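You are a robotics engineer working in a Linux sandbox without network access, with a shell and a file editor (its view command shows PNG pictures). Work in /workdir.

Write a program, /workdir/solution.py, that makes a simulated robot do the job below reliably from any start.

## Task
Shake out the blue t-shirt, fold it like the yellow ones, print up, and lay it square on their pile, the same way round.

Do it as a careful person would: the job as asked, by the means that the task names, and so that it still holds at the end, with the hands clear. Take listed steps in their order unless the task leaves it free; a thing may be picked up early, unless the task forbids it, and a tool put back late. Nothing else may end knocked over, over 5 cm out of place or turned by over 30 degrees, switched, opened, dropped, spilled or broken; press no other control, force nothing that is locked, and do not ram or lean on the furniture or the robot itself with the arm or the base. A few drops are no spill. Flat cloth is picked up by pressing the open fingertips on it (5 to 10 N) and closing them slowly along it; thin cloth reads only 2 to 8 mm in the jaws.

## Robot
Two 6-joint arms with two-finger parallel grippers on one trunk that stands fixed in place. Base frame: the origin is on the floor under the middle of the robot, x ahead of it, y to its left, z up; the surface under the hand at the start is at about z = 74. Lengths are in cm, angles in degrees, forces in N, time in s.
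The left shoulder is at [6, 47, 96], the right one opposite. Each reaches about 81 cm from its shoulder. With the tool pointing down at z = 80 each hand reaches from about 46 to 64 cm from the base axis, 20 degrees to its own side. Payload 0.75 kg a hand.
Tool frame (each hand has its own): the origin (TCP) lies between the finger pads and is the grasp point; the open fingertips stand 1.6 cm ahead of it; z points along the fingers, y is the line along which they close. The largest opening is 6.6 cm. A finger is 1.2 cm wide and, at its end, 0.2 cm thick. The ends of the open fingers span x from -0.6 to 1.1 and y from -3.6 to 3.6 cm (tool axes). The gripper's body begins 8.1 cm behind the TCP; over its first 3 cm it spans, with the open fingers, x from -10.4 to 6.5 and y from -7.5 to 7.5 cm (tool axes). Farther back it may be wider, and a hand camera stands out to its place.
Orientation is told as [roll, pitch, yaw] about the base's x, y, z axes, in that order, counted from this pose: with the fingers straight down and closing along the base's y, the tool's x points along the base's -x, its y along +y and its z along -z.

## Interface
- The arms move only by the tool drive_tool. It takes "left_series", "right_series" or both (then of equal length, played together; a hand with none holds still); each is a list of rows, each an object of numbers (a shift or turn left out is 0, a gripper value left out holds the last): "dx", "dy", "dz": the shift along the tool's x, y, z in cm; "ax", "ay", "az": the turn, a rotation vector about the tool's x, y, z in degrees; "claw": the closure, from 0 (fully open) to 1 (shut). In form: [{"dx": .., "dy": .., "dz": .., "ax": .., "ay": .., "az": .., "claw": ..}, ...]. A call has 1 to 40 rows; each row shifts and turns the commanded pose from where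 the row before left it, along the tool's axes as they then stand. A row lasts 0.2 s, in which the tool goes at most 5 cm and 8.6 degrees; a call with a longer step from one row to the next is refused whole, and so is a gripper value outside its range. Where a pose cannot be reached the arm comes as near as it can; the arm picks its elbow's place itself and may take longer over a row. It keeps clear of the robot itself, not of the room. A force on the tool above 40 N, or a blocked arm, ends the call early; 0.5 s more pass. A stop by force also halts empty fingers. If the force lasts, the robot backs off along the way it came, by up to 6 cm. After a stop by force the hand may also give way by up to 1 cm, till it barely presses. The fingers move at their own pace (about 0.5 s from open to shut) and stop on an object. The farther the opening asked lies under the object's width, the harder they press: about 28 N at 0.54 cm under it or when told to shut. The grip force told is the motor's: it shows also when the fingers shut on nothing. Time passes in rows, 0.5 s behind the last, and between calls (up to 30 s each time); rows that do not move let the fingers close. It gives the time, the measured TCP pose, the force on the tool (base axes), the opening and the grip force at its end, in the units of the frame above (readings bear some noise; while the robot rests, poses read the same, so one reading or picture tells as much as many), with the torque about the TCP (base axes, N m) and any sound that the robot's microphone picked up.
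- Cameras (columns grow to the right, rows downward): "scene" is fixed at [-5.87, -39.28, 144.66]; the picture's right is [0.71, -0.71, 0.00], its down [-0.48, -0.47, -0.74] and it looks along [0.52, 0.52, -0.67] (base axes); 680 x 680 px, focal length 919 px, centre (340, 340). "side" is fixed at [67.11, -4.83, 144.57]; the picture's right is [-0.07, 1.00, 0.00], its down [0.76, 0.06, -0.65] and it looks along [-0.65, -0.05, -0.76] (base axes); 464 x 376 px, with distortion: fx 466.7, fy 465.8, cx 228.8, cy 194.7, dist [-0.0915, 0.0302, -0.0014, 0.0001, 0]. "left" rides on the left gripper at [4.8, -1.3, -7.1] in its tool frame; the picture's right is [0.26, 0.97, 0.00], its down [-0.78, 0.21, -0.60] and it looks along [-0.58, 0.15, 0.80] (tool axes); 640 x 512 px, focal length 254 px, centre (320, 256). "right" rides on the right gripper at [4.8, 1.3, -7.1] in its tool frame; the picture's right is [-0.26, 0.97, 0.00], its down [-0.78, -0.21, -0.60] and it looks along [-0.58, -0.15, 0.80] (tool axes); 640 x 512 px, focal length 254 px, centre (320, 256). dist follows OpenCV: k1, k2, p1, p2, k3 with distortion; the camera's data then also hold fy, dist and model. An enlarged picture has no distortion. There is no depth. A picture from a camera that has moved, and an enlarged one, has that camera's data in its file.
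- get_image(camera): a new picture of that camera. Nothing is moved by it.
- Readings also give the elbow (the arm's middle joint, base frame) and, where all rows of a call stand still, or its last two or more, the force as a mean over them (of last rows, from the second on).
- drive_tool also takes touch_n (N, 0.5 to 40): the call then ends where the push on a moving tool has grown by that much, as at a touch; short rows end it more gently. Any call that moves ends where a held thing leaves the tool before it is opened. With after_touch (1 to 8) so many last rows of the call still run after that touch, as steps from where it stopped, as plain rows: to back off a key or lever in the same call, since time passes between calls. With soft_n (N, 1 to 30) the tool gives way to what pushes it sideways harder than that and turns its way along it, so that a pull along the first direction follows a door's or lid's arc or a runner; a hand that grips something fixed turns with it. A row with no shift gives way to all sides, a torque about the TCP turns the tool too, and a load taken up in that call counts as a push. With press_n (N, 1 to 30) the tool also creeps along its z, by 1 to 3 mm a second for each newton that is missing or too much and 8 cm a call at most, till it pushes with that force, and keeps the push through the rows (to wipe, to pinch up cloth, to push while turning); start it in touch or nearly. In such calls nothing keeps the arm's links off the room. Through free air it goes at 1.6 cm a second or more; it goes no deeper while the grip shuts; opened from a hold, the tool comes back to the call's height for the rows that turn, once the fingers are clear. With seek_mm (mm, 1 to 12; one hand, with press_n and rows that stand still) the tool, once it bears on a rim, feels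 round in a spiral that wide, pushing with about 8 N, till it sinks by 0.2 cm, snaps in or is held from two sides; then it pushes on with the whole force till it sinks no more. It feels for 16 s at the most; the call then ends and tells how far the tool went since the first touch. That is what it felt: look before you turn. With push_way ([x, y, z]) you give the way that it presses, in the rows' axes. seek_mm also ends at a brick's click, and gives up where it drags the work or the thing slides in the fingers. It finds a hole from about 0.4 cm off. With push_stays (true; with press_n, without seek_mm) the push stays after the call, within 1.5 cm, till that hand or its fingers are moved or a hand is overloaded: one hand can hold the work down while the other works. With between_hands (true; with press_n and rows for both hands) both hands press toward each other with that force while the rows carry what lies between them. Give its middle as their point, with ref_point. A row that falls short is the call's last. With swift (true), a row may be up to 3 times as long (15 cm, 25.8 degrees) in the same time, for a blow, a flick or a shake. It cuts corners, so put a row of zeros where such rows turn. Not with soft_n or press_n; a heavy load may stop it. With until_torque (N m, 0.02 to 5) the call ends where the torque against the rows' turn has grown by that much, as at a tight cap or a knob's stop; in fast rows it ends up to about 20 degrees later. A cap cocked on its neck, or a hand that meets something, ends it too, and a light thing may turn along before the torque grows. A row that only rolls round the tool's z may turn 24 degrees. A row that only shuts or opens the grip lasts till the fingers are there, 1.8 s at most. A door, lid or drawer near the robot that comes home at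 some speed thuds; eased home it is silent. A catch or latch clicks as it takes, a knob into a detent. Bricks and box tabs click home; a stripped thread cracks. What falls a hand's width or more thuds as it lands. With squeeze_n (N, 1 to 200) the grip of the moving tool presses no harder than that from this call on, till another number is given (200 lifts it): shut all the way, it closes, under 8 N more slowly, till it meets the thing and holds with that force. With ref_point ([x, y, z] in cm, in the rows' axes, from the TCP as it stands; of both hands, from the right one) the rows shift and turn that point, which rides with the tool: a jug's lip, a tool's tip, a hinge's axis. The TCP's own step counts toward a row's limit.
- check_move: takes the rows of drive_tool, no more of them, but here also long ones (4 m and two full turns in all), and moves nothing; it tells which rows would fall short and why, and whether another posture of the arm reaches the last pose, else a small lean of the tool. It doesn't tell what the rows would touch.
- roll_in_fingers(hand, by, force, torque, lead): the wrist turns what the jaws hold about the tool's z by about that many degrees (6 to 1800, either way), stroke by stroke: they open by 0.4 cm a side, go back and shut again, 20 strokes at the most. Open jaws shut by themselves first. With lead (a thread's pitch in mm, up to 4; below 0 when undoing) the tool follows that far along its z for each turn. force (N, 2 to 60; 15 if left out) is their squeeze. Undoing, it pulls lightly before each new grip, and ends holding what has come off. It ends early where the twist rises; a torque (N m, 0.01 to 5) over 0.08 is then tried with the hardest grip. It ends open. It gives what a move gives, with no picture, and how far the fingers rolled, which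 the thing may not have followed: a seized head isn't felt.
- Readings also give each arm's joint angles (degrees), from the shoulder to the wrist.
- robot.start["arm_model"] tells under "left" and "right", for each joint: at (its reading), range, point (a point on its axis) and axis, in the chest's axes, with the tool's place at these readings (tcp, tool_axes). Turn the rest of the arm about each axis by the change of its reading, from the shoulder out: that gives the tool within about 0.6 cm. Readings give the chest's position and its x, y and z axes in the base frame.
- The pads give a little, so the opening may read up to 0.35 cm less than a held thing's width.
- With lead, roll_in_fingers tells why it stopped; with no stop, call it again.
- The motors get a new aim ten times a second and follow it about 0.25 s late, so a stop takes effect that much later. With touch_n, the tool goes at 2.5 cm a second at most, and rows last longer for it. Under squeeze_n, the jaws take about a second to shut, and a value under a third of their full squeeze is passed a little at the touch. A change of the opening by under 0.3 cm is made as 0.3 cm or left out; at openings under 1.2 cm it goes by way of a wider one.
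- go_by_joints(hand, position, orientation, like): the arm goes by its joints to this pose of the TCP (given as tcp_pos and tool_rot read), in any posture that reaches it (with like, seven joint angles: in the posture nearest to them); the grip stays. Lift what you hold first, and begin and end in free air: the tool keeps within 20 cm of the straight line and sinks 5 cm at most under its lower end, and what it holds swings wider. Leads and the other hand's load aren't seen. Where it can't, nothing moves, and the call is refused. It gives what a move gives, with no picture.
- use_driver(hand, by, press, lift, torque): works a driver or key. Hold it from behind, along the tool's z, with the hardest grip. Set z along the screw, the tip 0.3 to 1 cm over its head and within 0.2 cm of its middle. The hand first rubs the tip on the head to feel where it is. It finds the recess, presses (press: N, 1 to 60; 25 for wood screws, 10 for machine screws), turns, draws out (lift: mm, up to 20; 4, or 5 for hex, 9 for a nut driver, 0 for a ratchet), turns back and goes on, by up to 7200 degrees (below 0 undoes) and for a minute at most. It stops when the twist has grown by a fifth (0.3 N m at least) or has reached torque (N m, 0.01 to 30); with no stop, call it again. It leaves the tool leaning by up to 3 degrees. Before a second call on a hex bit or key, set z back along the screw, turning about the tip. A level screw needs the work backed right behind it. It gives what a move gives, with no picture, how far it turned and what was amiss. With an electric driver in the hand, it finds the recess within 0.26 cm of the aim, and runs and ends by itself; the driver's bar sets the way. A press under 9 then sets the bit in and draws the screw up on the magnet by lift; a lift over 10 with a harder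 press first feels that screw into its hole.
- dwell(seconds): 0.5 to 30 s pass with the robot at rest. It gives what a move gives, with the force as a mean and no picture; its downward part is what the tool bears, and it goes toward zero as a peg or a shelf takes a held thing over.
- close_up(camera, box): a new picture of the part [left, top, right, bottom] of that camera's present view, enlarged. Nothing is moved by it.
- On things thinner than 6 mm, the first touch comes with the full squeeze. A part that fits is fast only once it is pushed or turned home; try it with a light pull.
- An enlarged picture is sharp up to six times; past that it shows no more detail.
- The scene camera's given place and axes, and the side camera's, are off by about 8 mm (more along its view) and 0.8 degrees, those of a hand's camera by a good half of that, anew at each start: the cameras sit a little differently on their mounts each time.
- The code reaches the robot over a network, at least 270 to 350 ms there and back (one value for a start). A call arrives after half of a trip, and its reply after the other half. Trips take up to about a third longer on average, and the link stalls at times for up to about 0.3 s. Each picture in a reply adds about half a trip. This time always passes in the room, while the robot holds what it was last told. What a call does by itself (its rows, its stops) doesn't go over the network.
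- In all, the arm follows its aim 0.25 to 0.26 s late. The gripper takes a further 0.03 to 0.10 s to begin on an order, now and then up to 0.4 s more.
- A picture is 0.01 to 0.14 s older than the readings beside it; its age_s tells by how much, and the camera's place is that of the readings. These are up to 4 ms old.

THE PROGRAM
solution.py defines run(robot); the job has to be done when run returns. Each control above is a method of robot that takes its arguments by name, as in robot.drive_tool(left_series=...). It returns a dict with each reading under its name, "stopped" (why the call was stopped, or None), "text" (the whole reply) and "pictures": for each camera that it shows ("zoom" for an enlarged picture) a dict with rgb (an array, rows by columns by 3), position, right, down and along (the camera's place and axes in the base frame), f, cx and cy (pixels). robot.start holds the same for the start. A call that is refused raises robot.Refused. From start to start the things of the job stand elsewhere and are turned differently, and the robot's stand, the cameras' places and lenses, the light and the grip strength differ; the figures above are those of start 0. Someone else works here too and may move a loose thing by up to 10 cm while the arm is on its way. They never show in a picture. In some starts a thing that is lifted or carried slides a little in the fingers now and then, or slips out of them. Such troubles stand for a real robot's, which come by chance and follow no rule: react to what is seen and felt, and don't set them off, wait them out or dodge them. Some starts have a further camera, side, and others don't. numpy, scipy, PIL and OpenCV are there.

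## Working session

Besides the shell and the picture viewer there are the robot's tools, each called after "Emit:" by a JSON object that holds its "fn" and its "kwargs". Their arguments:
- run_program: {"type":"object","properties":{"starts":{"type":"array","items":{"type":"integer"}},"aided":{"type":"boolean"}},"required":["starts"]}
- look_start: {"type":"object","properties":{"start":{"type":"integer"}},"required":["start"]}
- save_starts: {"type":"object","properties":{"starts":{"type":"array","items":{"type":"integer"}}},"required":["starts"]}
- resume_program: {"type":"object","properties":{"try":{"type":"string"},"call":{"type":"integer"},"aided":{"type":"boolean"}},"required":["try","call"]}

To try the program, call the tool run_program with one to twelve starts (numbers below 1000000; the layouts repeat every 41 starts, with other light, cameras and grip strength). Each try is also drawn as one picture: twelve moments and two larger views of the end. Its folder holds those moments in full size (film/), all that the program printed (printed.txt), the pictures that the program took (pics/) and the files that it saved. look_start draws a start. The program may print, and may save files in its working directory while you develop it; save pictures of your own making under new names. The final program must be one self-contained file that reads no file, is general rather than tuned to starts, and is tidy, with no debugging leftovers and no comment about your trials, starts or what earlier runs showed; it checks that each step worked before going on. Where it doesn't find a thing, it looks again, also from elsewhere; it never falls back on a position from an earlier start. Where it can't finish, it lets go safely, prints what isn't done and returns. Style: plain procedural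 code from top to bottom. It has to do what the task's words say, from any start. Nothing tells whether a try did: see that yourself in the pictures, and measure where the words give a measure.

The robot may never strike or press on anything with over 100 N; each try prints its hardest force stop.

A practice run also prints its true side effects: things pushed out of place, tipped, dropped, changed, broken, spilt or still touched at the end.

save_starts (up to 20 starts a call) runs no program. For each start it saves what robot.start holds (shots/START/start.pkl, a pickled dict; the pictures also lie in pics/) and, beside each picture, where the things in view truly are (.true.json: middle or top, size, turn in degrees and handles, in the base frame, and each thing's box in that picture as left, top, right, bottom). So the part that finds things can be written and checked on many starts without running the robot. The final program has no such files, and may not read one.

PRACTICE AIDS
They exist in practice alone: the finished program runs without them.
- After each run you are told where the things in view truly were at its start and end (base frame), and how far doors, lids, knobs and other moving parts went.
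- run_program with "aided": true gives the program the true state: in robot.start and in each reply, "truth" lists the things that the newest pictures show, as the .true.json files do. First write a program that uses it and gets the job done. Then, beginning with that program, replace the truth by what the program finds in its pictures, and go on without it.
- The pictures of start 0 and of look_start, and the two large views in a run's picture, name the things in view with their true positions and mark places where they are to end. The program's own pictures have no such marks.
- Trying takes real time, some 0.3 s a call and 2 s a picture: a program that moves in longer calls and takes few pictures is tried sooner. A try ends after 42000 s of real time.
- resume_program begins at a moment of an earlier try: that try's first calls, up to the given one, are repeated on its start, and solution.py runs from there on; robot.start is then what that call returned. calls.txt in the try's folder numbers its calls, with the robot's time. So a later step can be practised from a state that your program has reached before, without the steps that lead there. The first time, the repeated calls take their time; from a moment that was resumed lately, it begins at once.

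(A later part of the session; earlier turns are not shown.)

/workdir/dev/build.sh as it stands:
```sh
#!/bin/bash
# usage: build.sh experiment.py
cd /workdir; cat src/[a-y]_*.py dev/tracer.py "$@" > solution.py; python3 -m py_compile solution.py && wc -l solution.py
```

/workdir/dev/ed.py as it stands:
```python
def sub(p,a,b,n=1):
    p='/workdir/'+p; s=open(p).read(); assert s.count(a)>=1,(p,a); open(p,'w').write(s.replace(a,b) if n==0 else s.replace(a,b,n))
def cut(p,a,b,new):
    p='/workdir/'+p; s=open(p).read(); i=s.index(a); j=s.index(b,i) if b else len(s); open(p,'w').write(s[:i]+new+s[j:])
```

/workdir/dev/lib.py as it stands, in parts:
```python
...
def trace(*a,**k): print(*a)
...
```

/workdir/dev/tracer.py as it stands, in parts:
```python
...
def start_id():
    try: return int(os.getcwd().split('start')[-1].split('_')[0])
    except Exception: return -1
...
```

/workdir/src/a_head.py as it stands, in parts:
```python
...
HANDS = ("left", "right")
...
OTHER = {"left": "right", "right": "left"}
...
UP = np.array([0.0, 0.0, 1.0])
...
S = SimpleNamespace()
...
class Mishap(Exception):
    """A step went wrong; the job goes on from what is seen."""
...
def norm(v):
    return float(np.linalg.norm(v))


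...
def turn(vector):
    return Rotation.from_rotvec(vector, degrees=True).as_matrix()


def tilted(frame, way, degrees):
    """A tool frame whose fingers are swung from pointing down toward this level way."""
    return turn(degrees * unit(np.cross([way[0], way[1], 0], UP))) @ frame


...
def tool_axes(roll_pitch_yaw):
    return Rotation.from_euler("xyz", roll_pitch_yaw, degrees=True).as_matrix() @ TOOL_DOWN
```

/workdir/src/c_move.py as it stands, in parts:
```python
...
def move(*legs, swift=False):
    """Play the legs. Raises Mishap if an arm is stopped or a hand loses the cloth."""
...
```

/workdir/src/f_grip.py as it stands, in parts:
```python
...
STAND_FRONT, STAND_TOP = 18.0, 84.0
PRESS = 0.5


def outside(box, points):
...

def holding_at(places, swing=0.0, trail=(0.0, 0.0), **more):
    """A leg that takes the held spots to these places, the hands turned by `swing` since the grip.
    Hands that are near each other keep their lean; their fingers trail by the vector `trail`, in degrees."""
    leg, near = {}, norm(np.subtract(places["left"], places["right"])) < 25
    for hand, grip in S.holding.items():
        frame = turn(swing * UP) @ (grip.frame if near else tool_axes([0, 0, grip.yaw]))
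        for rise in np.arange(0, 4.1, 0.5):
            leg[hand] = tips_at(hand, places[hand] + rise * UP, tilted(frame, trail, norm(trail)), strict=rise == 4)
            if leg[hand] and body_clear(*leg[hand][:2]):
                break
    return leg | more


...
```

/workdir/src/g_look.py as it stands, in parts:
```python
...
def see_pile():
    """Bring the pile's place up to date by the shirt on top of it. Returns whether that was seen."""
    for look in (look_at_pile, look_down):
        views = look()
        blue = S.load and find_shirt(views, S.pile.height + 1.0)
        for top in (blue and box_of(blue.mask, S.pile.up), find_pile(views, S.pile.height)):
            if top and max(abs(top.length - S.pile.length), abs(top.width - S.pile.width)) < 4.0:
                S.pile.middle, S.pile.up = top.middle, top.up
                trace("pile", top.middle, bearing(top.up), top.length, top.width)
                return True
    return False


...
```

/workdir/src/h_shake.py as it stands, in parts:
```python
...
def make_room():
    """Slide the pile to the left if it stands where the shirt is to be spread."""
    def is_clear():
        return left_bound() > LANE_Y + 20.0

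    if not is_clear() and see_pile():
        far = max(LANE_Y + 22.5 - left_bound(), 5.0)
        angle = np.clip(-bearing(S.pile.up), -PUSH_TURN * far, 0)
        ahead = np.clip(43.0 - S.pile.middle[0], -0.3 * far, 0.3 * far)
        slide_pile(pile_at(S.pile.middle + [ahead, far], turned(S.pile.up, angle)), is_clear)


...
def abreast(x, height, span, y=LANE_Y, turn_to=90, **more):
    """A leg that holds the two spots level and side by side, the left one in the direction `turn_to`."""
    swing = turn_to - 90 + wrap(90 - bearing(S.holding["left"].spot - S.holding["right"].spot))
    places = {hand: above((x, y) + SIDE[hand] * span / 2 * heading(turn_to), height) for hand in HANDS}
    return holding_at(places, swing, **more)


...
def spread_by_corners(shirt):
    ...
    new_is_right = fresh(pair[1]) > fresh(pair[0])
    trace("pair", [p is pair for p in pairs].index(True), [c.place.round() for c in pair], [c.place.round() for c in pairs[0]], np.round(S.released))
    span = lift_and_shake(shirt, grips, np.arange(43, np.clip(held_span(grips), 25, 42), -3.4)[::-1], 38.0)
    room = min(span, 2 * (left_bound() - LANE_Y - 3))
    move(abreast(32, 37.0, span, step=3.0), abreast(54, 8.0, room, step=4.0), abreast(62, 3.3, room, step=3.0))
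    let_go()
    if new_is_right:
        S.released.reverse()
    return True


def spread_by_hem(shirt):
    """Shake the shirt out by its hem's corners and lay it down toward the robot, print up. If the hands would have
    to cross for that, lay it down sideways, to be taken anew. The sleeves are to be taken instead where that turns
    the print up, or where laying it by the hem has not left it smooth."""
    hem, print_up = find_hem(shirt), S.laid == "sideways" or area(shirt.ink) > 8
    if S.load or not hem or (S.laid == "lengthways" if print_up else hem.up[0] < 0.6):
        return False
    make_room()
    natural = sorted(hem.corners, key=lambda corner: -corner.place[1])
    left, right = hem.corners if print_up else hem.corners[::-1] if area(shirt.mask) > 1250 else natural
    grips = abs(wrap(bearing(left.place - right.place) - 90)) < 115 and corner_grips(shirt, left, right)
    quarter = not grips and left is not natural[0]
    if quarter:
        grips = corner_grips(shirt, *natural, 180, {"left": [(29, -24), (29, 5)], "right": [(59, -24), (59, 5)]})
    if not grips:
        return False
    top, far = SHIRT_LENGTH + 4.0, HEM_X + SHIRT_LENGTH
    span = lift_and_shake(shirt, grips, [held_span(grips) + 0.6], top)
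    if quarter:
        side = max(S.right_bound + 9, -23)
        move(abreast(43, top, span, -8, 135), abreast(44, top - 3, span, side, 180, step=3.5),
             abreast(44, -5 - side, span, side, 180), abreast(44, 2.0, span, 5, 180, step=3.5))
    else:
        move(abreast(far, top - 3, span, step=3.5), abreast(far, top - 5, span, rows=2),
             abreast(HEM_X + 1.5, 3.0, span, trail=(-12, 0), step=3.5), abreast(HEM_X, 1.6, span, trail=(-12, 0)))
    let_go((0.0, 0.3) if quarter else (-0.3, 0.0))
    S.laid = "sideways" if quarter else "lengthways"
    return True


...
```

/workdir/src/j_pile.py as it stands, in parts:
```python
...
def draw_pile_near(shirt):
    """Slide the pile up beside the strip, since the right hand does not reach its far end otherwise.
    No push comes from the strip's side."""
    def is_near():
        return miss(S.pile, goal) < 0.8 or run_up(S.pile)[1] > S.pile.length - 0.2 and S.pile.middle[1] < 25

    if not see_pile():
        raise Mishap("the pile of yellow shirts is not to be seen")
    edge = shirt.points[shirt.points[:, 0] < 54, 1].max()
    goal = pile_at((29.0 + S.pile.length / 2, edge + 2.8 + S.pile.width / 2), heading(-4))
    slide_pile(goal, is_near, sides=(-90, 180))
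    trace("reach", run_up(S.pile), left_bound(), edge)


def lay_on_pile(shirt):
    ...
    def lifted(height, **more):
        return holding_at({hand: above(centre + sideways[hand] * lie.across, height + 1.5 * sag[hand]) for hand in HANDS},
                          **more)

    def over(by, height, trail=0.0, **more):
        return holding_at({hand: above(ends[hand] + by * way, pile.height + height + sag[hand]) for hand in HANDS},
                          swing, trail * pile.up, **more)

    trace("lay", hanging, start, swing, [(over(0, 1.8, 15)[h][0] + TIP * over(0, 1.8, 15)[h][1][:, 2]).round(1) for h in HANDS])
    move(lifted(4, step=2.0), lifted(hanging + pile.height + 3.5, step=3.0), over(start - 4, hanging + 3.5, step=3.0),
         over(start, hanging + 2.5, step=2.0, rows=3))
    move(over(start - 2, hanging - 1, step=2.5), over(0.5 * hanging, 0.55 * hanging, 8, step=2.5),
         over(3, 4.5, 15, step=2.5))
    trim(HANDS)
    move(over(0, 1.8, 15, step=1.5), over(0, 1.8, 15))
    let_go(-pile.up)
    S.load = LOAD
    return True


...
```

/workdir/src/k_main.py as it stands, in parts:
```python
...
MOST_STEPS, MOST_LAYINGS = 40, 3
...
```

```bash
cd /workdir; cat /tmp/a0.txt /tmp/a1.txt | sort -k3 | cut -c1-170
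```

```text
013_start60 sat 0.00  21.8 18.8 i67 22.0 18.5 i66 23.0 18.3 i67 c -31 174 h 4.0 | =
014_start64 sat 0.00  22.1 19.4 i67 22.3 18.5 i66 22.2 18.4 i66 c -32 179 h 4.0 | =
017_start106 sat 0.00  22.2 19.0 i66 22.2 18.6 i67 22.3 18.5 i67 c -36 148 h 3.5 | =
014_start70 sat 0.00  22.2 19.3 i66 22.5 18.5 i66 22.6 18.5 i66 c -31 174 h 4.0 | =
013_start47 sat 0.01  22.0 18.6 i67 22.0 18.4 i66 22.5 18.4 i67 c -41 115 h 3.5 |  22.0 18.6 i67 22.0 18.4 i66 22.5 18.4 i67 c -41 117 h 3.5
015_start142 sat 0.01  22.0 18.8 i67 22.7 18.4 i68 22.6 18.4 i68 c -32 176 h 3.5 |  22.0 18.8 i67 22.7 18.4 i68 22.6 18.4 i68 c -32 177 h 3.5
016_start87 sat 0.01  22.0 18.9 i64 22.4 18.5 i65 22.4 18.5 i65 c -36 146 h 3.5 |  22.0 18.9 i64 22.4 18.5 i65 22.4 18.5 i65 c -36 147 h 3.5
017_start97 sat 0.01  22.1 18.7 i67 22.1 18.4 i65 22.2 18.5 i67 c -41 121 h 4.0 |  22.1 18.7 i67 22.1 18.4 i66 22.2 18.5 i67 c -41 122 h 4.0
016_start83 sat 0.01  22.1 18.8 i67 22.1 18.5 i67 22.4 18.5 i67 c -41 116 h 4.0 |  22.1 18.8 i67 22.1 18.5 i67 22.4 18.5 i67 c -41 118 h 4.0
013_start55 sat 0.01  22.1 18.9 i65 22.1 18.7 i66 22.5 18.3 i66 c -32 174 h 3.5 | =
014_start96 sat 0.01  22.1 18.9 i67 23.1 18.5 i67 22.0 18.7 i67 c -32 175 h 4.0 |  22.1 18.9 i67 23.1 18.5 i67 22.0 18.7 i67 c -32 176 h 4.0
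014_start69 sat 0.01  22.1 19.3 i67 22.2 18.7 i68 22.1 18.4 i67 c -32 169 h 4.0 | =
017_start108 sat 0.01  22.2 18.7 i67 22.1 18.4 i68 22.2 18.5 i68 c -41 116 h 4.0 |  22.2 18.7 i67 22.1 18.4 i68 22.2 18.5 i68 c -41 118 h 4.0
016_start86 sat 0.01  22.2 19.1 i66 22.1 18.5 i68 22.1 18.5 i68 c -32 171 h 4.0 |  22.2 19.1 i66 22.1 18.5 i68 22.1 18.5 i68 c -32 173 h 4.0
014_start71 sat 0.01  22.2 19.2 i68 22.1 18.7 i67 22.3 18.5 i67 c -37 141 h 3.5 |  22.2 19.2 i68 22.1 18.7 i67 22.3 18.5 i67 c -37 144 h 3.5
017_start109 sat 0.01  22.3 18.9 i67 c -37 141 h 4.0 |  22.3 18.9 i67 c -37 144 h 4.0
015_start102 sat 0.01  22.3 19.0 i66 22.6 18.6 i67 22.7 18.5 i67 c -31 177 h 4.0 |  22.3 19.0 i66 22.6 18.6 i67 22.7 18.5 i67 c -31 179 h 4.0
013_start49 sat 0.01  22.3 19.1 i67 22.0 18.6 i68 22.2 18.4 i67 c -36 147 h 4.0 |  22.3 19.1 i67 22.0 18.6 i68 22.2 18.4 i67 c -36 164 h 4.0
017_start98 sat 0.01  22.4 18.7 i67 22.3 18.5 i67 22.3 18.5 i67 c -37 146 h 4.0 |  22.4 18.7 i67 22.3 18.5 i67 22.3 18.5 i67 c -37 147 h 4.0
013_start42 sat 0.02  21.9 18.6 i68 22.1 18.4 i68 22.1 18.4 i68 c -41 113 h 4.0 |  21.9 18.6 i68 22.1 18.4 i68 22.1 18.4 i68 c -41 114 h 4.0
015_start113 sat 0.02  22.0 18.8 i67 22.5 18.4 i68 22.4 18.5 i68 c -32 172 h 4.0 |  22.0 18.8 i67 22.5 18.4 i68 22.4 18.5 i68 c -32 176 h 4.0
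013_start56 sat 0.02  22.1 18.6 i67 22.1 18.5 i67 22.1 18.4 i67 c -41 118 h 4.0 | =
014_start101 sat 0.02  22.1 18.8 i65 22.2 19.0 i66 22.1 19.1 i64 c -32 178 h 3.5 |  22.1 18.8 i65 22.2 19.0 i66 22.1 19.0 i65 c -32 178 h 3.5
018_start34 sat 0.02  22.1 18.9 i66 22.5 18.5 i67 22.5 18.5 i67 c -32 175 h 4.0 |  22.1 18.9 i66 22.5 18.5 i67 22.6 18.5 i67 c -32 175 h 4.0
018_start21 sat 0.02  22.1 18.9 i67 22.1 18.7 i67 22.2 18.6 i68 c -32 170 h 3.5 |  22.1 18.9 i67 22.1 18.7 i67 22.2 18.6 i68 c -32 171 h 3.5
014_start65 sat 0.02  22.1 19.0 i66 22.1 18.4 i67 22.2 18.4 i67 c -36 134 h 3.5 |  22.1 19.0 i66 22.1 18.4 i67 22.2 18.4 i67 c -36 148 h 3.5
015_start137 sat 0.02  22.1 19.0 i67 22.9 18.7 i67 22.8 18.4 i67 c -32 171 h 4.0 |  22.1 19.0 i67 22.9 18.7 i67 22.8 18.4 i67 c -32 174 h 4.0
017_start105 sat 0.02  22.1 19.1 i66 22.3 18.5 i67 22.5 18.5 i67 c -32 176 h 3.5 | =
015_start78 sat 0.02  22.1 19.1 i67 22.2 18.6 i67 22.3 18.5 i68 c -32 166 h 3.5 |  22.1 19.1 i67 22.2 18.6 i67 22.3 18.5 i68 c -32 169 h 3.5
014_start72 sat 0.02  22.2 19.0 i67 22.7 18.6 i67 22.2 18.7 i66 c -32 172 h 4.0 |  22.2 19.0 i67 22.7 18.6 i67 22.2 18.7 i66 c -32 178 h 4.0
018_start0 sat 0.02  22.2 19.1 i66 23.3 18.6 i67 23.3 18.7 i67 c -32 176 h 4.0 |  22.2 19.1 i66 23.3 18.6 i67 23.3 18.7 i67 c -32 177 h 4.0
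014_start62 sat 0.02  22.3 18.9 i68 22.1 18.8 i68 22.3 18.5 i68 c -31 169 h 3.5 |  22.3 18.9 i68 22.1 18.8 i68 22.3 18.5 i68 c -31 171 h 3.5
015_start74 sat 0.03  22.0 19.3 i67 22.1 18.7 i66 22.0 18.6 i67 c -32 169 h 3.5 |  22.0 19.3 i67 22.1 18.7 i66 22.0 18.6 i67 c -32 222 h 3.5
013_start53 sat 0.03  22.1 18.7 i66 22.1 18.5 i64 22.3 18.5 i66 c -36 156 h 4.0 | =
016_start93 sat 0.03  22.1 18.8 i66 22.9 18.6 i66 22.8 18.5 i66 c -31 174 h 4.0 | =
016_start90 sat 0.03  22.1 18.9 i66 22.1 18.7 i66 22.3 18.5 i66 c -37 145 h 3.5 |  22.1 18.9 i66 22.1 18.7 i66 22.3 18.5 i66 c -37 150 h 3.5
017_start104 sat 0.03  22.1 18.9 i66 22.2 18.5 i68 22.1 18.5 i68 c -31 175 h 3.5 |  22.1 18.9 i66 22.2 18.5 i68 22.1 18.5 i68 c -31 176 h 3.5
013_start44 sat 0.03  22.2 18.6 i67 22.3 18.6 i68 22.3 18.6 i67 c -42 117 h 4.0 |  22.2 18.6 i67 22.3 18.6 i68 22.3 18.6 i67 c -42 118 h 4.0
014_start85 sat 0.03  22.3 18.6 i67 22.2 18.5 i67 22.1 18.6 i66 c -42 113 h 4.0 |  22.3 18.6 i67 22.2 18.5 i67 22.1 18.6 i66 c -42 119 h 4.0
018_start11 sat 0.04  22.1 18.7 i66 22.3 18.4 i67 22.2 18.6 i67 c -31 169 h 4.0 |  22.1 18.7 i66 22.3 18.4 i67 22.2 18.6 i67 c -31 227 h 4.0
015_start111 sat 0.04  22.1 19.2 i67 22.1 18.7 i68 22.3 18.5 i68 c -31 170 h 3.5 |  22.1 19.2 i67 22.1 18.7 i68 22.3 18.5 i68 c -31 180 h 3.5
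017_start99 sat 0.04  22.3 19.0 i66 22.5 18.6 i67 22.4 18.6 i65 c -31 172 h 3.5 |  22.3 19.0 i66 22.5 18.6 i67 22.4 18.6 i65 c -31 174 h 3.5
013_start57 sat 0.04  22.4 18.6 i65 22.4 18.5 i67 22.4 18.4 i66 c -37 141 h 4.0 |  22.4 18.6 i65 22.4 18.5 i67 22.4 18.4 i66 c -37 143 h 4.0
015_start73 sat 0.04  22.4 19.1 i67 21.6 18.5 i63 22.4 18.6 i68 c -36 155 h 3.5 |  22.4 19.1 i67 21.6 18.5 i63 22.4 18.6 i68 c -36 158 h 3.5
016_start88 sat 0.05  21.7 18.5 i66 21.9 18.3 i67 22.0 18.4 i67 c -42 116 h 4.0 |  21.7 18.5 i66 21.9 18.3 i67 22.0 18.4 i67 c -42 117 h 4.0
015_start80 sat 0.05  22.0 18.5 i66 22.2 18.4 i65 22.3 18.4 i65 c -41 117 h 4.0 |  22.0 18.6 i67 22.1 18.4 i65 22.3 18.5 i66 c -41 118 h 4.0
018_start10 sat 0.05  22.0 18.8 i66 22.1 18.3 i67 22.1 18.4 i66 c -36 149 h 4.0 |  22.1 18.8 i67 22.1 18.3 i67 22.1 18.4 i66 c -36 152 h 4.0
016_start82 sat 0.05  22.1 19.1 i65 22.1 18.7 i66 23.2 18.8 i65 c -32 174 h 4.0 |  22.1 19.1 i65 22.1 18.7 i66 23.2 18.8 i65 c -32 185 h 4.0
014_start61 sat 0.05  22.2 18.9 i65 23.1 18.6 i65 22.1 18.6 i65 c -31 172 h 3.5 |  22.2 18.9 i65 23.1 18.6 i65 22.1 18.6 i65 c -31 176 h 3.5
018_start14 sat 0.06  21.9 18.9 i66 22.6 18.4 i66 22.5 18.4 i66 c -32 173 h 4.0 |  21.9 18.9 i66 22.6 18.4 i66 22.5 18.4 i66 c -32 177 h 4.0
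013_start46 sat 0.06  21.9 19.0 i64 22.1 18.5 i65 22.3 18.4 i66 c -36 156 h 3.5 |  21.9 19.0 i65 22.1 18.5 i65 22.3 18.4 i66 c -36 156 h 3.5
018_start13 sat 0.06  22.0 18.8 i67 22.4 18.5 i67 22.4 18.5 i67 c -31 173 h 4.0 |  22.0 18.8 i67 22.4 18.5 i67 22.4 18.5 i67 c -31 178 h 4.0
016_start84 sat 0.06  22.3 18.7 i66 22.1 18.5 i67 22.1 18.6 i68 c -37 142 h 4.0 |  22.3 18.7 i66 22.1 18.5 i67 22.1 18.6 i68 c -37 154 h 4.0
017_start100 sat 0.08  22.0 19.2 i65 22.4 18.5 i66 22.5 18.5 i66 c -31 174 h 3.5 |  22.0 19.2 i65 22.4 18.5 i67 22.6 18.5 i67 c -31 179 h 3.5
017_start103 sat 0.08  22.1 18.8 i65 22.1 18.7 i66 22.2 18.4 i58 c -31 170 h 3.5 |  22.1 18.8 i65 22.1 18.7 i66 22.3 18.4 i63 c -31 171 h 3.5
017_start95 sat 0.09  22.0 18.8 i66 22.2 18.4 i66 22.1 18.5 i66 c -31 167 h 3.5 |  22.0 18.8 i66 22.2 18.4 i66 22.1 18.5 i66 c -31 210 h 3.5
016_start89 sat 0.09  22.2 19.1 i65 22.2 18.8 i65 22.3 18.6 i66 c -31 167 h 4.0 |  22.2 19.1 i65 22.2 18.8 i65 22.3 18.6 i66 c -31 175 h 4.0
017_start107 sat 0.10  22.1 18.5 i67 22.0 18.5 i67 22.1 18.5 i67 c -41 120 h 4.0 |  22.1 18.5 i67 22.0 18.5 i67 22.1 18.5 i67 c -41 148 h 4.0
016_start91 sat 0.10  22.1 19.1 i65 c -31 173 h 3.5 |  22.1 19.1 i66 c -31 173 h 3.5
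015_start79 sat 0.11  21.9 18.7 i63 22.1 18.4 i62 22.2 18.3 i65 c -32 173 h 4.0 |  21.9 18.8 i64 22.1 18.4 i64 22.2 18.3 i66 c -32 174 h 4.0
018_start36 sat 0.11  22.0 18.6 i63 22.2 18.4 i63 22.3 18.5 i63 c -31 171 h 4.0 |  22.0 18.5 i64 22.2 18.4 i65 22.3 18.5 i64 c -31 172 h 4.0
013_start48 sat 0.11  22.0 19.1 i66 22.2 18.6 i65 22.1 18.3 i66 c -31 170 h 3.5 |  22.0 19.1 i66 22.2 18.6 i66 22.1 18.3 i66 c -31 170 h 3.5
018_start3 sat 0.11  22.2 18.6 i65 22.3 18.5 i66 22.4 18.5 i64 c -42 117 h 4.0 |  22.2 18.6 i65 22.3 18.5 i66 22.4 18.5 i64 c -42 120 h 4.0
016_start94 sat 0.14  22.0 18.6 i64 22.1 18.4 i65 22.1 18.4 i63 c -36 143 h 4.0 |  22.0 18.6 i65 22.1 18.4 i65 22.1 18.5 i64 c -36 146 h 4.0
013_start50 sat 0.14  22.2 19.1 i63 22.4 18.7 i58 22.5 18.4 i43 c -31 172 h 3.5 |  22.2 19.1 i66 22.4 18.7 i66 22.5 18.5 i66 c -31 175 h 3.5
018_start9 sat 0.14  22.3 19.3 i66 22.5 18.6 i66 22.3 18.6 i67 c -31 170 h 3.5 |  22.3 19.3 i66 22.5 18.6 i67 22.3 18.6 i69 c -31 173 h 3.5
014_start67 sat 0.15  22.3 18.5 i66 22.2 18.5 i67 22.2 18.6 i67 c -41 112 h 4.0 |  22.3 18.5 i66 22.2 18.5 i67 22.2 18.6 i67 c -41 133 h 4.0
016_start92 sat 0.17  22.1 18.8 i64 22.1 18.4 i66 22.3 18.4 i65 c -36 141 h 4.0 |  22.1 18.8 i64 22.1 18.4 i66 22.3 18.4 i65 c -36 158 h 4.0
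015_start76 sat 0.17  22.1 19.0 i66 22.2 18.4 i64 22.5 18.3 i63 c -37 147 h 3.5 |  22.1 19.0 i67 22.2 18.5 i65 22.5 18.3 i66 c -37 148 h 3.5
018_start29 sat 0.18  22.1 19.1 i64 22.2 18.6 i63 22.4 18.4 i62 c -31 167 h 3.5 |  22.1 19.1 i64 22.2 18.6 i65 22.4 18.4 i66 c -31 171 h 3.5
018_start20 sat 0.21  22.2 18.8 i33 none  none  c -31 172 h 4.0 |  22.2 18.8 i60 22.0 18.4 i62 22.3 18.3 i61 c -31 208 h 4.0
015_start75 sat 0.27  22.0 18.7 i60 22.7 18.3 i61 22.5 18.3 i63 c -32 170 h 4.0 |  22.0 18.7 i63 22.7 18.3 i66 22.6 18.3 i66 c -32 192 h 4.0
```

```bash
cd /workdir; PYTHONPATH=/workdir/dev python3 - <<'E'
from ed import *
sub('src/f_grip.py','''def holding_at(places, swing=0.0, trail=(0.0, 0.0), **more):
    """A leg that takes the held spots to these places, the hands turned by `swing` since the grip.
    Hands that are near each other keep their lean; their fingers trail by the vector `trail`, in degrees."""
    leg, near = {}, norm(np.subtract(places["left"], places["right"])) < 25
    for hand, grip in S.holding.items():
        frame = turn(swing * UP) @ (grip.frame if near else tool_axes([0, 0, grip.yaw]))
''','''def holding_at(places, swing=0.0, trail=(0.0, 0.0), tuck=(), **more):
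    """A leg that takes the held spots to these places, the hands turned by `swing` since the grip. Hands that are
    near each other keep their lean. The fingers trail by the vector `trail`, in degrees, and those of the hands
    named in `tuck` point farther inward, which keeps the hanging sides of the cloth from opening."""
    leg, near = {}, norm(np.subtract(places["left"], places["right"])) < 25
    for hand, grip in S.holding.items():
        frame = turn(swing * UP) @ (grip.frame if near else tool_axes([0, 0, grip.yaw]))
        frame = tilted(frame, places[OTHER[hand]] - places[hand], TUCK[hand] * (hand in tuck))
''')
sub('src/f_grip.py','PRESS = 0.5\n','PRESS = 0.5\nTUCK = {"left": 30.0, "right": 0.0}\n')
sub('src/j_pile.py','''    move(lifted(4, step=2.0), lifted(hanging + pile.height + 3.5, step=3.0), over(start - 4, hanging + 3.5, step=3.0),
         over(start, hanging + 2.5, step=2.0, rows=3))
    move(over(start - 2, hanging - 1, step=2.5), over(0.5 * hanging, 0.55 * hanging, 8, step=2.5),
         over(3, 4.5, 15, step=2.5))
''','''    move(lifted(4, step=2.0), lifted(hanging + pile.height + 3.5, tuck=HANDS, step=3.0),
         over(start - 4, hanging + 3.5, tuck=["left"], step=3.0), over(start, hanging + 2.5, tuck=["left"], step=2.0, rows=3))
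    move(over(start - 2, hanging - 1, tuck=["left"], step=2.5), over(0.5 * hanging, 0.55 * hanging, 8, tuck=HANDS, step=2.5),
         over(3, 4.5, 15, step=2.5))
''')
sub('src/h_shake.py','''        side = max(S.right_bound + 9, -23)
        move(abreast(43, top, span, -8, 135), abreast(44, top - 3, span, side, 180, step=3.5),''','''        side = max(S.right_bound + 9, -22)
        move(abreast(43, top, span, -8, 135), abreast(44, top - 6, span, side, 180, step=3.5),''')
sub('src/g_look.py','''    """Bring the pile's place up to date by the shirt on top of it. Returns whether that was seen."""
    for look in (look_at_pile, look_down):''','''    """Bring the pile's place up to date by the shirt on top of it."""
    for look in (look_at_pile, look_down, look_round):''')
sub('src/g_look.py','''                return True
    return False


# ---------------------------------------------------------------- sliding''','''                return
    raise Mishap("the pile of yellow shirts is not to be seen")


# ---------------------------------------------------------------- sliding''')
sub('src/h_shake.py','''    if not is_clear() and see_pile():
''','''    if not is_clear():
        see_pile()
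''')
sub('src/j_pile.py','''    if not see_pile():
        raise Mishap("the pile of yellow shirts is not to be seen")
    edge''','''    see_pile()
    edge''')
E
grep -n "see_pile" src/*; grep -h "MISHAP the pile of" -r runs/01[4567]_*/trace.txt -l; grep -l "MISHAP the pile of" runs/01[4567]_*/trace.txt; cat dev/e13.py | head -30; ls dev/e*.py
```

```text
src/g_look.py:76:def see_pile():
src/g_look.py:164:        see_pile()
src/h_shake.py:15:        see_pile()
src/j_pile.py:23:    see_pile()
runs/016_start92/trace.txt
runs/016_start92/trace.txt


V=SimpleNamespace(n=0)
_run=run; _flaws=flaws_on_pile; _fold=fold_side
def run(robot):
    global MOST_STEPS, MOST_LAYINGS, flaws_on_pile, MOST_IN_A_ROW
    k=STARTS.index(start_id()) if start_id() in STARTS else start_id()%12
    V.lift=[13.5,12.3][k%2]
    MOST_STEPS=15; MOST_LAYINGS=2
    def flaws_on_pile():
        f=_flaws(); trace('flaws',f); V.n+=1; return f+['forced']*(V.n==1)
    def fold_side(shirt):
        if V.n and lie_of(shirt): raise GiveUp('flat again')
        return _fold(shirt)
    MOST_IN_A_ROW={fold_side if s is _fold else s:n for s,n in MOST_IN_A_ROW.items()}
    S.robot=robot; trace('variant',vars(V))
    try: _run(robot)
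    except Exception as e:
        import traceback; trace('STOP',traceback.format_exc()); print('stop:',repr(e)[:80])
STARTS=[82,83,84,86, 87,88,89,90, 91,92,93,94]
dev/e10.py
dev/e11.py
dev/e12.py
dev/e13.py
dev/e14.py
dev/e15.py
dev/e2.py
dev/e3.py
dev/e4.py
dev/e5.py
dev/e6.py
dev/e7.py
dev/e8.py
dev/e9.py
dev/ed.py
```

```bash
cd /workdir; cat > dev/e16.py <<'E'


V=SimpleNamespace()
_run=run; _flaws=flaws_on_pile
def run(robot):
    global MOST_STEPS, MOST_LAYINGS, flaws_on_pile
    k=STARTS.index(start_id()) if start_id() in STARTS else start_id()%12
    V.tuck=[(30.,0.),(42.,22.)][k%2]; TUCK.update(zip(HANDS,V.tuck))
    MOST_STEPS=9; MOST_LAYINGS=1
    def flaws_on_pile():
        f=_flaws(); trace('flaws',f); return f
    S.robot=robot; trace('variant',vars(V))
    try: _run(robot)
    except Exception as e:
        import traceback; trace('STOP',traceback.format_exc()); print('stop:',repr(e)[:80])
STARTS=[110,112,114,115, 116,117,118,119, 120,121,123,124]
E
bash dev/build.sh dev/e16.py; cd dev; for sh in 0.3 1.2 2.5; do SH=$sh SEQ="heap s1 flat half strip top" WHERE=1 python3 mock.py 110 112 114 115 123 124 2>&1 | grep -v "^The blue"; done;  SEQ="heap fardown side flat half strip top" WHERE=1 python3 mock.py 110 112 118 2>&1 | tail; awk '/^lay /{f=1} f' /tmp/mock_start112/trace.txt | head -14 | cut -c1-120
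```

```text
1406 solution.py
   110 238 ('NEAR', 'pinch', 4) ('NEAR', 'lift_and_shake', 4)
   112 239 ('NEAR', 'pinch', 4) ('NEAR', 'lift_and_shake', 4)
   114 246 ('NEAR', 'pinch', 4) ('NEAR', 'lift_and_shake', 4)
   115 239 ('NEAR', 'pinch', 4) ('NEAR', 'lift_and_shake', 4)
   123 247 ('NEAR', 'pinch', 4) ('NEAR', 'lift_and_shake', 4)
   124 275 ('NEAR', 'lift_and_shake', 4)
   110 238 ('NEAR', 'pinch', 4) ('NEAR', 'lift_and_shake', 4)
   112 237 ('NEAR', 'pinch', 4) ('NEAR', 'lift_and_shake', 4)
   114 243 ('NEAR', 'pinch', 4) ('NEAR', 'lift_and_shake', 4)
   115 239 ('NEAR', 'pinch', 4) ('NEAR', 'lift_and_shake', 4)
   123 246 ('NEAR', 'pinch', 4) ('NEAR', 'lift_and_shake', 4)
   124 291 ('NEAR', 'lift_and_shake', 4)
   110 238 ('NEAR', 'pinch', 4) ('NEAR', 'lift_and_shake', 4)
   112 237 ('NEAR', 'pinch', 4) ('NEAR', 'lift_and_shake', 4)
   114 243 ('NEAR', 'pinch', 4) ('NEAR', 'lift_and_shake', 4)
   115 238 ('NEAR', 'pinch', 4) ('NEAR', 'lift_and_shake', 4)
   123 246 ('NEAR', 'pinch', 4) ('NEAR', 'lift_and_shake', 4)
   124 290 ('NEAR', 'lift_and_shake', 4)
The blue shirt lies folded on the pile.
   110 253 ('NEAR', 'pinch', 4) ('NEAR', 'lift_and_shake', 4)
The blue shirt lies folded on the pile.
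   112 252 ('NEAR', 'pinch', 4) ('NEAR', 'lift_and_shake', 4)
The blue shirt lies folded on the pile.
   118 299 ('NEAR', 'pinch', 4) ('NEAR', 'lift_and_shake', 4)
lay 21.20 23.20 -3.99 [array([32.1, 27.1, 79.8]), array([30.8, 16.3, 81.1])]
#136 move 23  real 10 t 211.9 
      l goal [ 55.3  26.1 102.4] err [0. 0. 0.] tilt 63 F [-1.6, 2.3, -0.7] w 0.40
      r goal [ 53.4  12.4 103.4] err [-0.  0. -0.] tilt 75 F [-0.6, 0.1, 0.6] w 0.40
      own [[24.9, -9.4, 74.1], [31.7, -7.0, 74.1], [39.5, -15.7, 74.1], [25.4, -1.0, 74.1]] neck [41.2, -7.6, 74.5] open
#137 move 14  real 10 t 215.5 
      l goal [34.7 27.4 83.9] err [-0. -0. -0.] tilt 26 F [-1.6, 2.3, -0.7] w 0.40
      r goal [33.4 15.  85. ] err [ 0. -0. -0.] tilt 41 F [-0.6, 0.1, 0.6] w 0.40
      own [[24.9, -9.4, 74.1], [31.7, -7.0, 74.1], [39.5, -15.7, 74.1], [25.4, -1.0, 74.1]] neck [41.2, -7.6, 74.5] open
#138 move 4  real 10 t 217.2 
      l goal [31.7 27.7 81.2] err [ 0.  0. -0.] tilt 26 F [-1.6, 2.3, -0.7] w 0.40
      r goal [30.4 15.3 82.3] err [-0.  0. -0.] tilt 41 F [-0.6, 0.1, 0.6] w 0.40
      own [[24.9, -9.4, 74.1], [31.7, -7.0, 74.1], [39.5, -15.7, 74.1], [25.4, -1.0, 74.1]] neck [41.2, -7.6, 74.5] open
#139 move 8  real 10 t 219.6 
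```

Emit:
{"fn": "run_program", "kwargs": {"starts": [110,112,114,115,116,117,118,119,120,121,123,124]}}

```text
start 110: the program ran to its end; ended at 284 s after 132 calls; force stops 0; side effects: none; picture: runs/019_start110/film.png
truly, at the start (base frame, cm): blue t-shirt middle [31.8, -11.5, 77.2], its own corners (two of the hem, then the upper outer ends) [[24.4, -14.4, 74.1], [31.0, -11.4, 74.1], [39.5, -19.4, 74.1], [24.2, -5.9, 74.1]], the middle of its top edge [40.5, -11.1, 74.5], 20% lying open; checked napkin middle [35.2, -43.4, 76.5], its own corners [[33.0, -43.2, 75.2], [33.1, -31.9, 74.4], [35.0, -54.7, 77.2], [31.7, -49.5, 74.0]], 19% lying open; folded yellow t-shirt middle [41.0, 33.1, 77.1], turned -104.0 degrees; folded yellow t-shirt middle [41.7, 32.0, 75.0], turned -107.0 degrees
truly, at the end (base frame, cm): blue t-shirt middle [40.3, 33.4, 79.6], its own corners (two of the hem, then the upper outer ends) [[48.6, 33.4, 79.5], [47.2, 25.1, 78.8], [45.5, 31.1, 78.9], [44.2, 33.9, 80.3]], the middle of its top edge [50.9, 30.9, 78.5], 28% lying open; folded yellow t-shirt middle [40.7, 33.6, 77.1], turned -102.0 degrees; folded yellow t-shirt middle [41.6, 32.6, 75.0], turned -104.0 degrees; checked napkin middle [35.2, -43.4, 76.5], its own corners [[33.0, -43.2, 75.2], [33.1, -31.9, 74.4], [35.0, -54.7, 77.2], [31.7, -49.5, 74.0]], 19% lying open
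The blue shirt lies folded on the pile.

start 112: the program ran to its end; ended at 285 s after 131 calls; force stops 0; side effects: none; picture: runs/019_start112/film.png
truly, at the start (base frame, cm): blue t-shirt middle [32.5, -7.2, 77.2], its own corners (two of the hem, then the upper outer ends) [[24.9, -9.4, 74.1], [31.7, -7.0, 74.1], [39.5, -15.7, 74.1], [25.4, -1.0, 74.1]], the middle of its top edge [41.2, -7.6, 74.5], 21% lying open; checked napkin middle [35.2, -48.4, 76.5], its own corners [[33.0, -48.2, 75.2], [33.1, -36.9, 74.4], [35.0, -59.7, 77.2], [31.7, -54.5, 74.0]], 19% lying open; folded yellow t-shirt middle [40.9, 31.6, 77.1], turned -96.0 degrees; folded yellow t-shirt middle [41.8, 30.1, 75.0], turned -99.0 degrees
truly, at the end (base frame, cm): blue t-shirt middle [39.4, 31.5, 79.6], its own corners (two of the hem, then the upper outer ends) [[46.1, 35.1, 80.1], [47.6, 28.1, 79.2], [44.4, 33.3, 78.8], [44.8, 34.9, 80.8]], the middle of its top edge [50.6, 28.5, 78.3], 29% lying open; folded yellow t-shirt middle [40.2, 31.8, 77.1], turned -95.0 degrees; folded yellow t-shirt middle [41.5, 31.1, 75.0], turned -96.0 degrees; checked napkin middle [35.2, -48.4, 76.5], its own corners [[33.0, -48.2, 75.2], [33.1, -36.9, 74.4], [35.0, -59.7, 77.2], [31.7, -54.5, 74.0]], 19% lying open
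The blue shirt lies folded on the pile.

start 114: the program ran to its end; ended at 301 s after 133 calls; force stops 0; side effects: none; picture: runs/019_start114/film.png
truly, at the start (base frame, cm): blue t-shirt middle [33.1, -8.9, 77.2], its own corners (two of the hem, then the upper outer ends) [[25.5, -11.1, 74.1], [32.4, -8.7, 74.1], [40.1, -17.5, 74.1], [26.1, -2.6, 74.1]], the middle of its top edge [41.8, -9.3, 74.5], 20% lying open; folded yellow t-shirt middle [40.2, 30.8, 77.1], turned -80.0 degrees; folded yellow t-shirt middle [41.6, 30.9, 75.0], turned -82.0 degrees; checked napkin middle [35.2, -48.4, 76.5], its own corners [[33.0, -48.2, 75.2], [33.1, -36.9, 74.4], [35.0, -59.7, 77.2], [31.7, -54.5, 74.0]], 19% lying open
truly, at the end (base frame, cm): blue t-shirt middle [40.0, 30.4, 79.6], its own corners (two of the hem, then the upper outer ends) [[47.1, 32.3, 79.1], [47.7, 28.1, 79.1], [45.5, 31.7, 79.1], [44.7, 34.7, 80.2]], the middle of its top edge [50.7, 32.0, 78.3], 29% lying open; folded yellow t-shirt middle [40.2, 30.9, 77.1], turned -78.0 degrees; folded yellow t-shirt middle [41.6, 31.5, 75.0], turned -78.0 degrees; checked napkin middle [35.2, -48.4, 76.5], its own corners [[33.0, -48.2, 75.2], [33.1, -36.9, 74.4], [35.0, -59.7, 77.2], [31.7, -54.5, 74.0]], 19% lying open
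Not done: the blue shirt is folded, but its size differs and its edges are off the pile's and it is not square

start 115: the program ran to its end; ended at 300 s after 138 calls; force stops 0; side effects: none; picture: runs/019_start115/film.png
truly, at the start (base frame, cm): blue t-shirt middle [40.3, -8.0, 77.2], its own corners (two of the hem, then the upper outer ends) [[32.4, -7.1, 74.1], [39.7, -7.6, 74.1], [43.3, -18.6, 74.1], [36.2, 0.5, 74.1]], the middle of its top edge [48.1, -11.8, 74.5], 21% lying open; folded yellow t-shirt middle [46.6, 35.3, 77.1], turned -116.0 degrees; folded yellow t-shirt middle [47.0, 34.6, 75.0], turned -118.0 degrees; checked napkin middle [40.2, -43.4, 76.5], its own corners [[38.0, -43.2, 75.2], [38.1, -31.9, 74.4], [40.0, -54.7, 77.2], [36.7, -49.5, 74.0]], 19% lying open
truly, at the end (base frame, cm): blue t-shirt middle [44.9, 35.5, 79.8], its own corners (two of the hem, then the upper outer ends) [[52.5, 35.4, 80.0], [51.4, 27.9, 78.9], [49.4, 34.0, 78.8], [49.0, 36.6, 79.8]], the middle of its top edge [54.6, 30.6, 78.8], 28% lying open; folded yellow t-shirt middle [45.8, 35.4, 77.1], turned -114.0 degrees; folded yellow t-shirt middle [46.5, 35.1, 75.0], turned -117.0 degrees; checked napkin middle [40.2, -43.4, 76.5], its own corners [[38.0, -43.2, 75.2], [38.1, -31.9, 74.4], [40.0, -54.7, 77.2], [36.7, -49.5, 74.0]], 19% lying open
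The blue shirt lies folded on the pile.

start 116: the program ran to its end; ended at 374 s after 168 calls; force stops 0; side effects: guest pile was pushed out of place; picture: runs/019_start116/film.png
truly, at the start (base frame, cm): blue t-shirt middle [41.7, -1.9, 77.2], its own corners (two of the hem, then the upper outer ends) [[33.9, -1.1, 74.1], [41.1, -1.5, 74.1], [45.0, -12.5, 74.1], [37.6, 6.5, 74.1]], the middle of its top edge [49.7, -5.5, 74.5], 20% lying open; folded yellow t-shirt middle [45.4, 36.3, 77.1], turned -64.0 degrees; folded yellow t-shirt middle [46.7, 35.8, 75.0], turned -67.0 degrees; checked napkin middle [40.2, -43.4, 76.5], its own corners [[38.0, -43.2, 75.2], [38.1, -31.9, 74.4], [40.0, -54.7, 77.2], [36.7, -49.5, 74.0]], 19% lying open
truly, at the end (base frame, cm): blue t-shirt middle [49.0, 28.6, 79.8], its own corners (two of the hem, then the upper outer ends) [[53.5, 33.7, 80.1], [56.5, 29.8, 78.7], [50.9, 32.8, 79.9], [50.3, 34.2, 80.8]], the middle of its top edge [59.6, 31.7, 80.0], 26% lying open; folded yellow t-shirt middle [49.6, 28.5, 77.1], turned -64.0 degrees; folded yellow t-shirt middle [50.0, 28.3, 75.0], turned -64.0 degrees; checked napkin middle [40.2, -43.4, 76.5], its own corners [[38.0, -43.2, 75.2], [38.1, -31.9, 74.4], [40.0, -54.7, 77.2], [36.7, -49.5, 74.0]], 19% lying open
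Not done: the blue shirt is folded, but it is creased
Not done: the pile is not back in its place

start 117: the program ran to its end; ended at 307 s after 143 calls; force stops 0; side effects: none; picture: runs/019_start117/film.png
truly, at the start (base frame, cm): blue t-shirt middle [35.6, -8.8, 77.2], its own corners (two of the hem, then the upper outer ends) [[28.1, -11.4, 74.1], [34.9, -8.7, 74.1], [43.1, -16.9, 74.1], [28.2, -2.9, 74.1]], the middle of its top edge [44.3, -8.7, 74.5], 20% lying open; folded yellow t-shirt middle [40.4, 27.0, 77.1], turned -94.0 degrees; folded yellow t-shirt middle [41.3, 25.7, 75.0], turned -97.0 degrees; checked napkin middle [35.2, -48.4, 76.5], its own corners [[33.0, -48.2, 75.2], [33.1, -36.9, 74.4], [35.0, -59.7, 77.2], [31.7, -54.5, 74.0]], 19% lying open
truly, at the end (base frame, cm): blue t-shirt middle [39.1, 27.3, 79.9], its own corners (two of the hem, then the upper outer ends) [[44.9, 28.4, 79.1], [45.7, 21.8, 78.6], [44.7, 25.6, 78.3], [43.1, 30.0, 80.1]], the middle of its top edge [49.7, 26.7, 78.3], 27% lying open; folded yellow t-shirt middle [40.0, 27.0, 77.1], turned -92.0 degrees; folded yellow t-shirt middle [41.4, 26.8, 75.0], turned -93.0 degrees; checked napkin middle [35.2, -48.4, 76.5], its own corners [[33.0, -48.2, 75.2], [33.1, -36.9, 74.4], [35.0, -59.7, 77.2], [31.7, -54.5, 74.0]], 19% lying open
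The blue shirt lies folded on the pile.

start 118: the program ran to its end; ended at 328 s after 149 calls; force stops 0; side effects: none; picture: runs/019_start118/film.png
truly, at the start (base frame, cm): blue t-shirt middle [37.4, -8.3, 77.2], its own corners (two of the hem, then the upper outer ends) [[29.8, -5.9, 74.1], [36.9, -7.8, 74.1], [38.5, -19.3, 74.1], [35.0, 0.8, 74.1]], the middle of its top edge [44.4, -13.4, 74.5], 20% lying open; folded yellow t-shirt middle [45.8, 24.7, 77.1], turned -55.0 degrees; checked napkin middle [40.2, -43.4, 76.5], its own corners [[38.0, -43.2, 75.2], [38.1, -31.9, 74.4], [40.0, -54.7, 77.2], [36.7, -49.5, 74.0]], 19% lying open; folded yellow t-shirt middle [46.9, 24.3, 75.0], turned -58.0 degrees
truly, at the end (base frame, cm): blue t-shirt middle [44.7, 23.4, 79.6], its own corners (two of the hem, then the upper outer ends) [[47.4, 28.2, 78.6], [52.2, 23.1, 79.9], [50.1, 26.5, 78.3], [47.4, 26.5, 79.7]], the middle of its top edge [54.5, 29.7, 78.0], 30% lying open; folded yellow t-shirt middle [44.5, 23.7, 77.1], turned -57.0 degrees; folded yellow t-shirt middle [45.6, 24.1, 75.0], turned -57.0 degrees; checked napkin middle [40.2, -43.4, 76.5], its own corners [[38.0, -43.2, 75.2], [38.1, -31.9, 74.4], [40.0, -54.7, 77.2], [36.7, -49.5, 74.0]], 19% lying open
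The blue shirt lies folded on the pile.

start 119: the program ran to its end; ended at 286 s after 132 calls; force stops 0; side effects: none; picture: runs/019_start119/film.png
truly, at the start (base frame, cm): blue t-shirt middle [33.5, 0.3, 77.2], its own corners (two of the hem, then the upper outer ends) [[26.0, 3.1, 74.1], [33.0, 0.9, 74.1], [34.0, -10.7, 74.1], [31.6, 9.6, 74.1]], the middle of its top edge [40.2, -5.1, 74.5], 21% lying open; folded yellow t-shirt middle [41.0, 34.1, 77.1], turned -93.0 degrees; folded yellow t-shirt middle [42.0, 33.0, 75.0], turned -96.0 degrees; checked napkin middle [35.2, -43.4, 76.5], its own corners [[33.0, -43.2, 75.2], [33.1, -31.9, 74.4], [35.0, -54.7, 77.2], [31.7, -49.5, 74.0]], 19% lying open
truly, at the end (base frame, cm): blue t-shirt middle [39.6, 34.3, 79.8], its own corners (two of the hem, then the upper outer ends) [[45.9, 34.7, 79.7], [49.0, 28.2, 78.8], [43.2, 33.2, 79.4], [44.4, 34.0, 79.6]], the middle of its top edge [50.6, 33.2, 78.9], 27% lying open; folded yellow t-shirt middle [40.5, 34.4, 77.1], turned -92.0 degrees; folded yellow t-shirt middle [41.7, 33.9, 75.0], turned -94.0 degrees; checked napkin middle [35.2, -43.4, 76.5], its own corners [[33.0, -43.2, 75.2], [33.1, -31.9, 74.4], [35.0, -54.7, 77.2], [31.7, -49.5, 74.0]], 19% lying open
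The blue shirt lies folded on the pile.

start 120: the program ran to its end; ended at 309 s after 141 calls; force stops 0; side effects: none; picture: runs/019_start120/film.png
truly, at the start (base frame, cm): blue t-shirt middle [38.4, -1.1, 77.2], its own corners (two of the hem, then the upper outer ends) [[30.5, -0.6, 74.1], [37.8, -0.7, 74.1], [42.1, -11.5, 74.1], [33.9, 7.2, 74.1]], the middle of its top edge [46.4, -4.4, 74.5], 21% lying open; folded yellow t-shirt middle [45.4, 28.5, 77.1], turned -87.0 degrees; folded yellow t-shirt middle [46.5, 27.9, 75.0], turned -90.0 degrees
truly, at the end (base frame, cm): blue t-shirt middle [42.3, 28.8, 79.6], its own corners (two of the hem, then the upper outer ends) [[49.9, 31.0, 79.7], [51.8, 25.0, 78.7], [46.1, 30.9, 79.7], [47.4, 33.1, 79.9]], the middle of its top edge [53.5, 28.3, 80.1], 26% lying open; folded yellow t-shirt middle [42.6, 29.0, 77.1], turned -86.0 degrees; folded yellow t-shirt middle [44.3, 29.5, 75.0], turned -86.0 degrees; checked napkin middle [40.2, -43.4, 76.5], its own corners [[38.0, -43.2, 75.2], [38.1, -31.9, 74.4], [40.0, -54.7, 77.2], [36.7, -49.5, 74.0]], 19% lying open
Not done: the blue shirt is folded, but it is creased

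start 121: the program ran to its end; ended at 366 s after 161 calls; force stops 0; side effects: none; picture: runs/019_start121/film.png
truly, at the start (base frame, cm): blue t-shirt middle [36.7, -10.2, 77.2], its own corners (two of the hem, then the upper outer ends) [[28.9, -11.8, 74.1], [35.9, -10.0, 74.1], [42.9, -19.3, 74.1], [30.2, -3.4, 74.1]], the middle of its top edge [45.3, -11.3, 74.5], 21% lying open; folded yellow t-shirt middle [45.3, 25.7, 77.1], turned -76.0 degrees; folded yellow t-shirt middle [46.7, 25.8, 75.0], turned -79.0 degrees; checked napkin middle [40.2, -53.4, 76.5], its own corners [[38.0, -53.2, 75.2], [38.1, -41.9, 74.4], [40.0, -64.7, 77.2], [36.7, -59.5, 74.0]], 19% lying open
truly, at the end (base frame, cm): blue t-shirt middle [45.6, 24.6, 79.9], its own corners (two of the hem, then the upper outer ends) [[49.7, 30.8, 78.7], [53.5, 22.9, 80.1], [51.4, 27.6, 79.1], [48.7, 27.9, 80.5]], the middle of its top edge [55.8, 27.2, 78.3], 26% lying open; folded yellow t-shirt middle [46.5, 25.3, 77.1], turned -72.0 degrees; folded yellow t-shirt middle [46.9, 25.6, 75.0], turned -73.0 degrees; checked napkin middle [40.2, -53.4, 76.5], its own corners [[38.0, -53.2, 75.2], [38.1, -41.9, 74.4], [40.0, -64.7, 77.2], [36.7, -59.5, 74.0]], 19% lying open
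The blue shirt lies folded on the pile.

start 123: the program ran to its end; ended at 342 s after 152 calls; force stops 0; side effects: none; picture: runs/019_start123/film.png
truly, at the start (base frame, cm): blue t-shirt middle [36.7, -9.7, 77.2], its own corners (two of the hem, then the upper outer ends) [[29.1, -7.5, 74.1], [36.2, -9.2, 74.1], [38.1, -20.7, 74.1], [34.0, -0.6, 74.1]], the middle of its top edge [43.9, -14.6, 74.5], 21% lying open; checked napkin middle [40.2, -43.4, 76.5], its own corners [[38.0, -43.2, 75.2], [38.1, -31.9, 74.4], [40.0, -54.7, 77.2], [36.7, -49.5, 74.0]], 19% lying open; folded yellow t-shirt middle [45.3, 36.2, 77.1], turned -76.0 degrees; folded yellow t-shirt middle [46.6, 36.3, 75.0], turned -79.0 degrees
truly, at the end (base frame, cm): blue t-shirt middle [42.4, 36.4, 79.8], its own corners (two of the hem, then the upper outer ends) [[47.7, 40.1, 79.8], [52.1, 35.7, 79.3], [45.8, 38.3, 79.1], [43.5, 39.3, 80.4]], the middle of its top edge [52.2, 37.8, 78.3], 27% lying open; folded yellow t-shirt middle [42.1, 35.9, 77.1], turned -75.0 degrees; folded yellow t-shirt middle [44.2, 37.0, 75.0], turned -77.0 degrees; checked napkin middle [40.2, -43.4, 76.5], its own corners [[38.0, -43.2, 75.2], [38.1, -31.9, 74.4], [40.0, -54.7, 77.2], [36.7, -49.5, 74.0]], 19% lying open
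The blue shirt lies folded on the pile.

start 124: the program ran to its end; ended at 307 s after 142 calls; force stops 0; side effects: none; picture: runs/019_start124/film.png
truly, at the start (base frame, cm): blue t-shirt middle [41.2, -16.0, 77.2], its own corners (two of the hem, then the upper outer ends) [[33.4, -17.7, 74.1], [40.4, -15.8, 74.1], [47.5, -25.0, 74.1], [34.6, -9.3, 74.1]], the middle of its top edge [49.8, -17.0, 74.5], 20% lying open; folded yellow t-shirt middle [46.2, 25.4, 77.1], turned -99.0 degrees; folded yellow t-shirt middle [47.0, 23.9, 75.0], turned -102.0 degrees; checked napkin middle [40.2, -53.4, 76.5], its own corners [[38.0, -53.2, 75.2], [38.1, -41.9, 74.4], [40.0, -64.7, 77.2], [36.7, -59.5, 74.0]], 19% lying open
truly, at the end (base frame, cm): blue t-shirt middle [43.3, 25.6, 79.5], its own corners (two of the hem, then the upper outer ends) [[49.3, 25.3, 80.3], [51.6, 18.9, 78.7], [48.4, 24.1, 79.7], [48.4, 25.2, 79.4]], the middle of its top edge [53.5, 23.7, 78.3], 29% lying open; folded yellow t-shirt middle [43.8, 26.1, 77.1], turned -99.0 degrees; folded yellow t-shirt middle [45.0, 25.2, 75.0], turned -99.0 degrees; checked napkin middle [40.2, -53.4, 76.5], its own corners [[38.0, -53.2, 75.2], [38.1, -41.9, 74.4], [40.0, -64.7, 77.2], [36.7, -59.5, 74.0]], 19% lying open
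The blue shirt lies folded on the pile.
```

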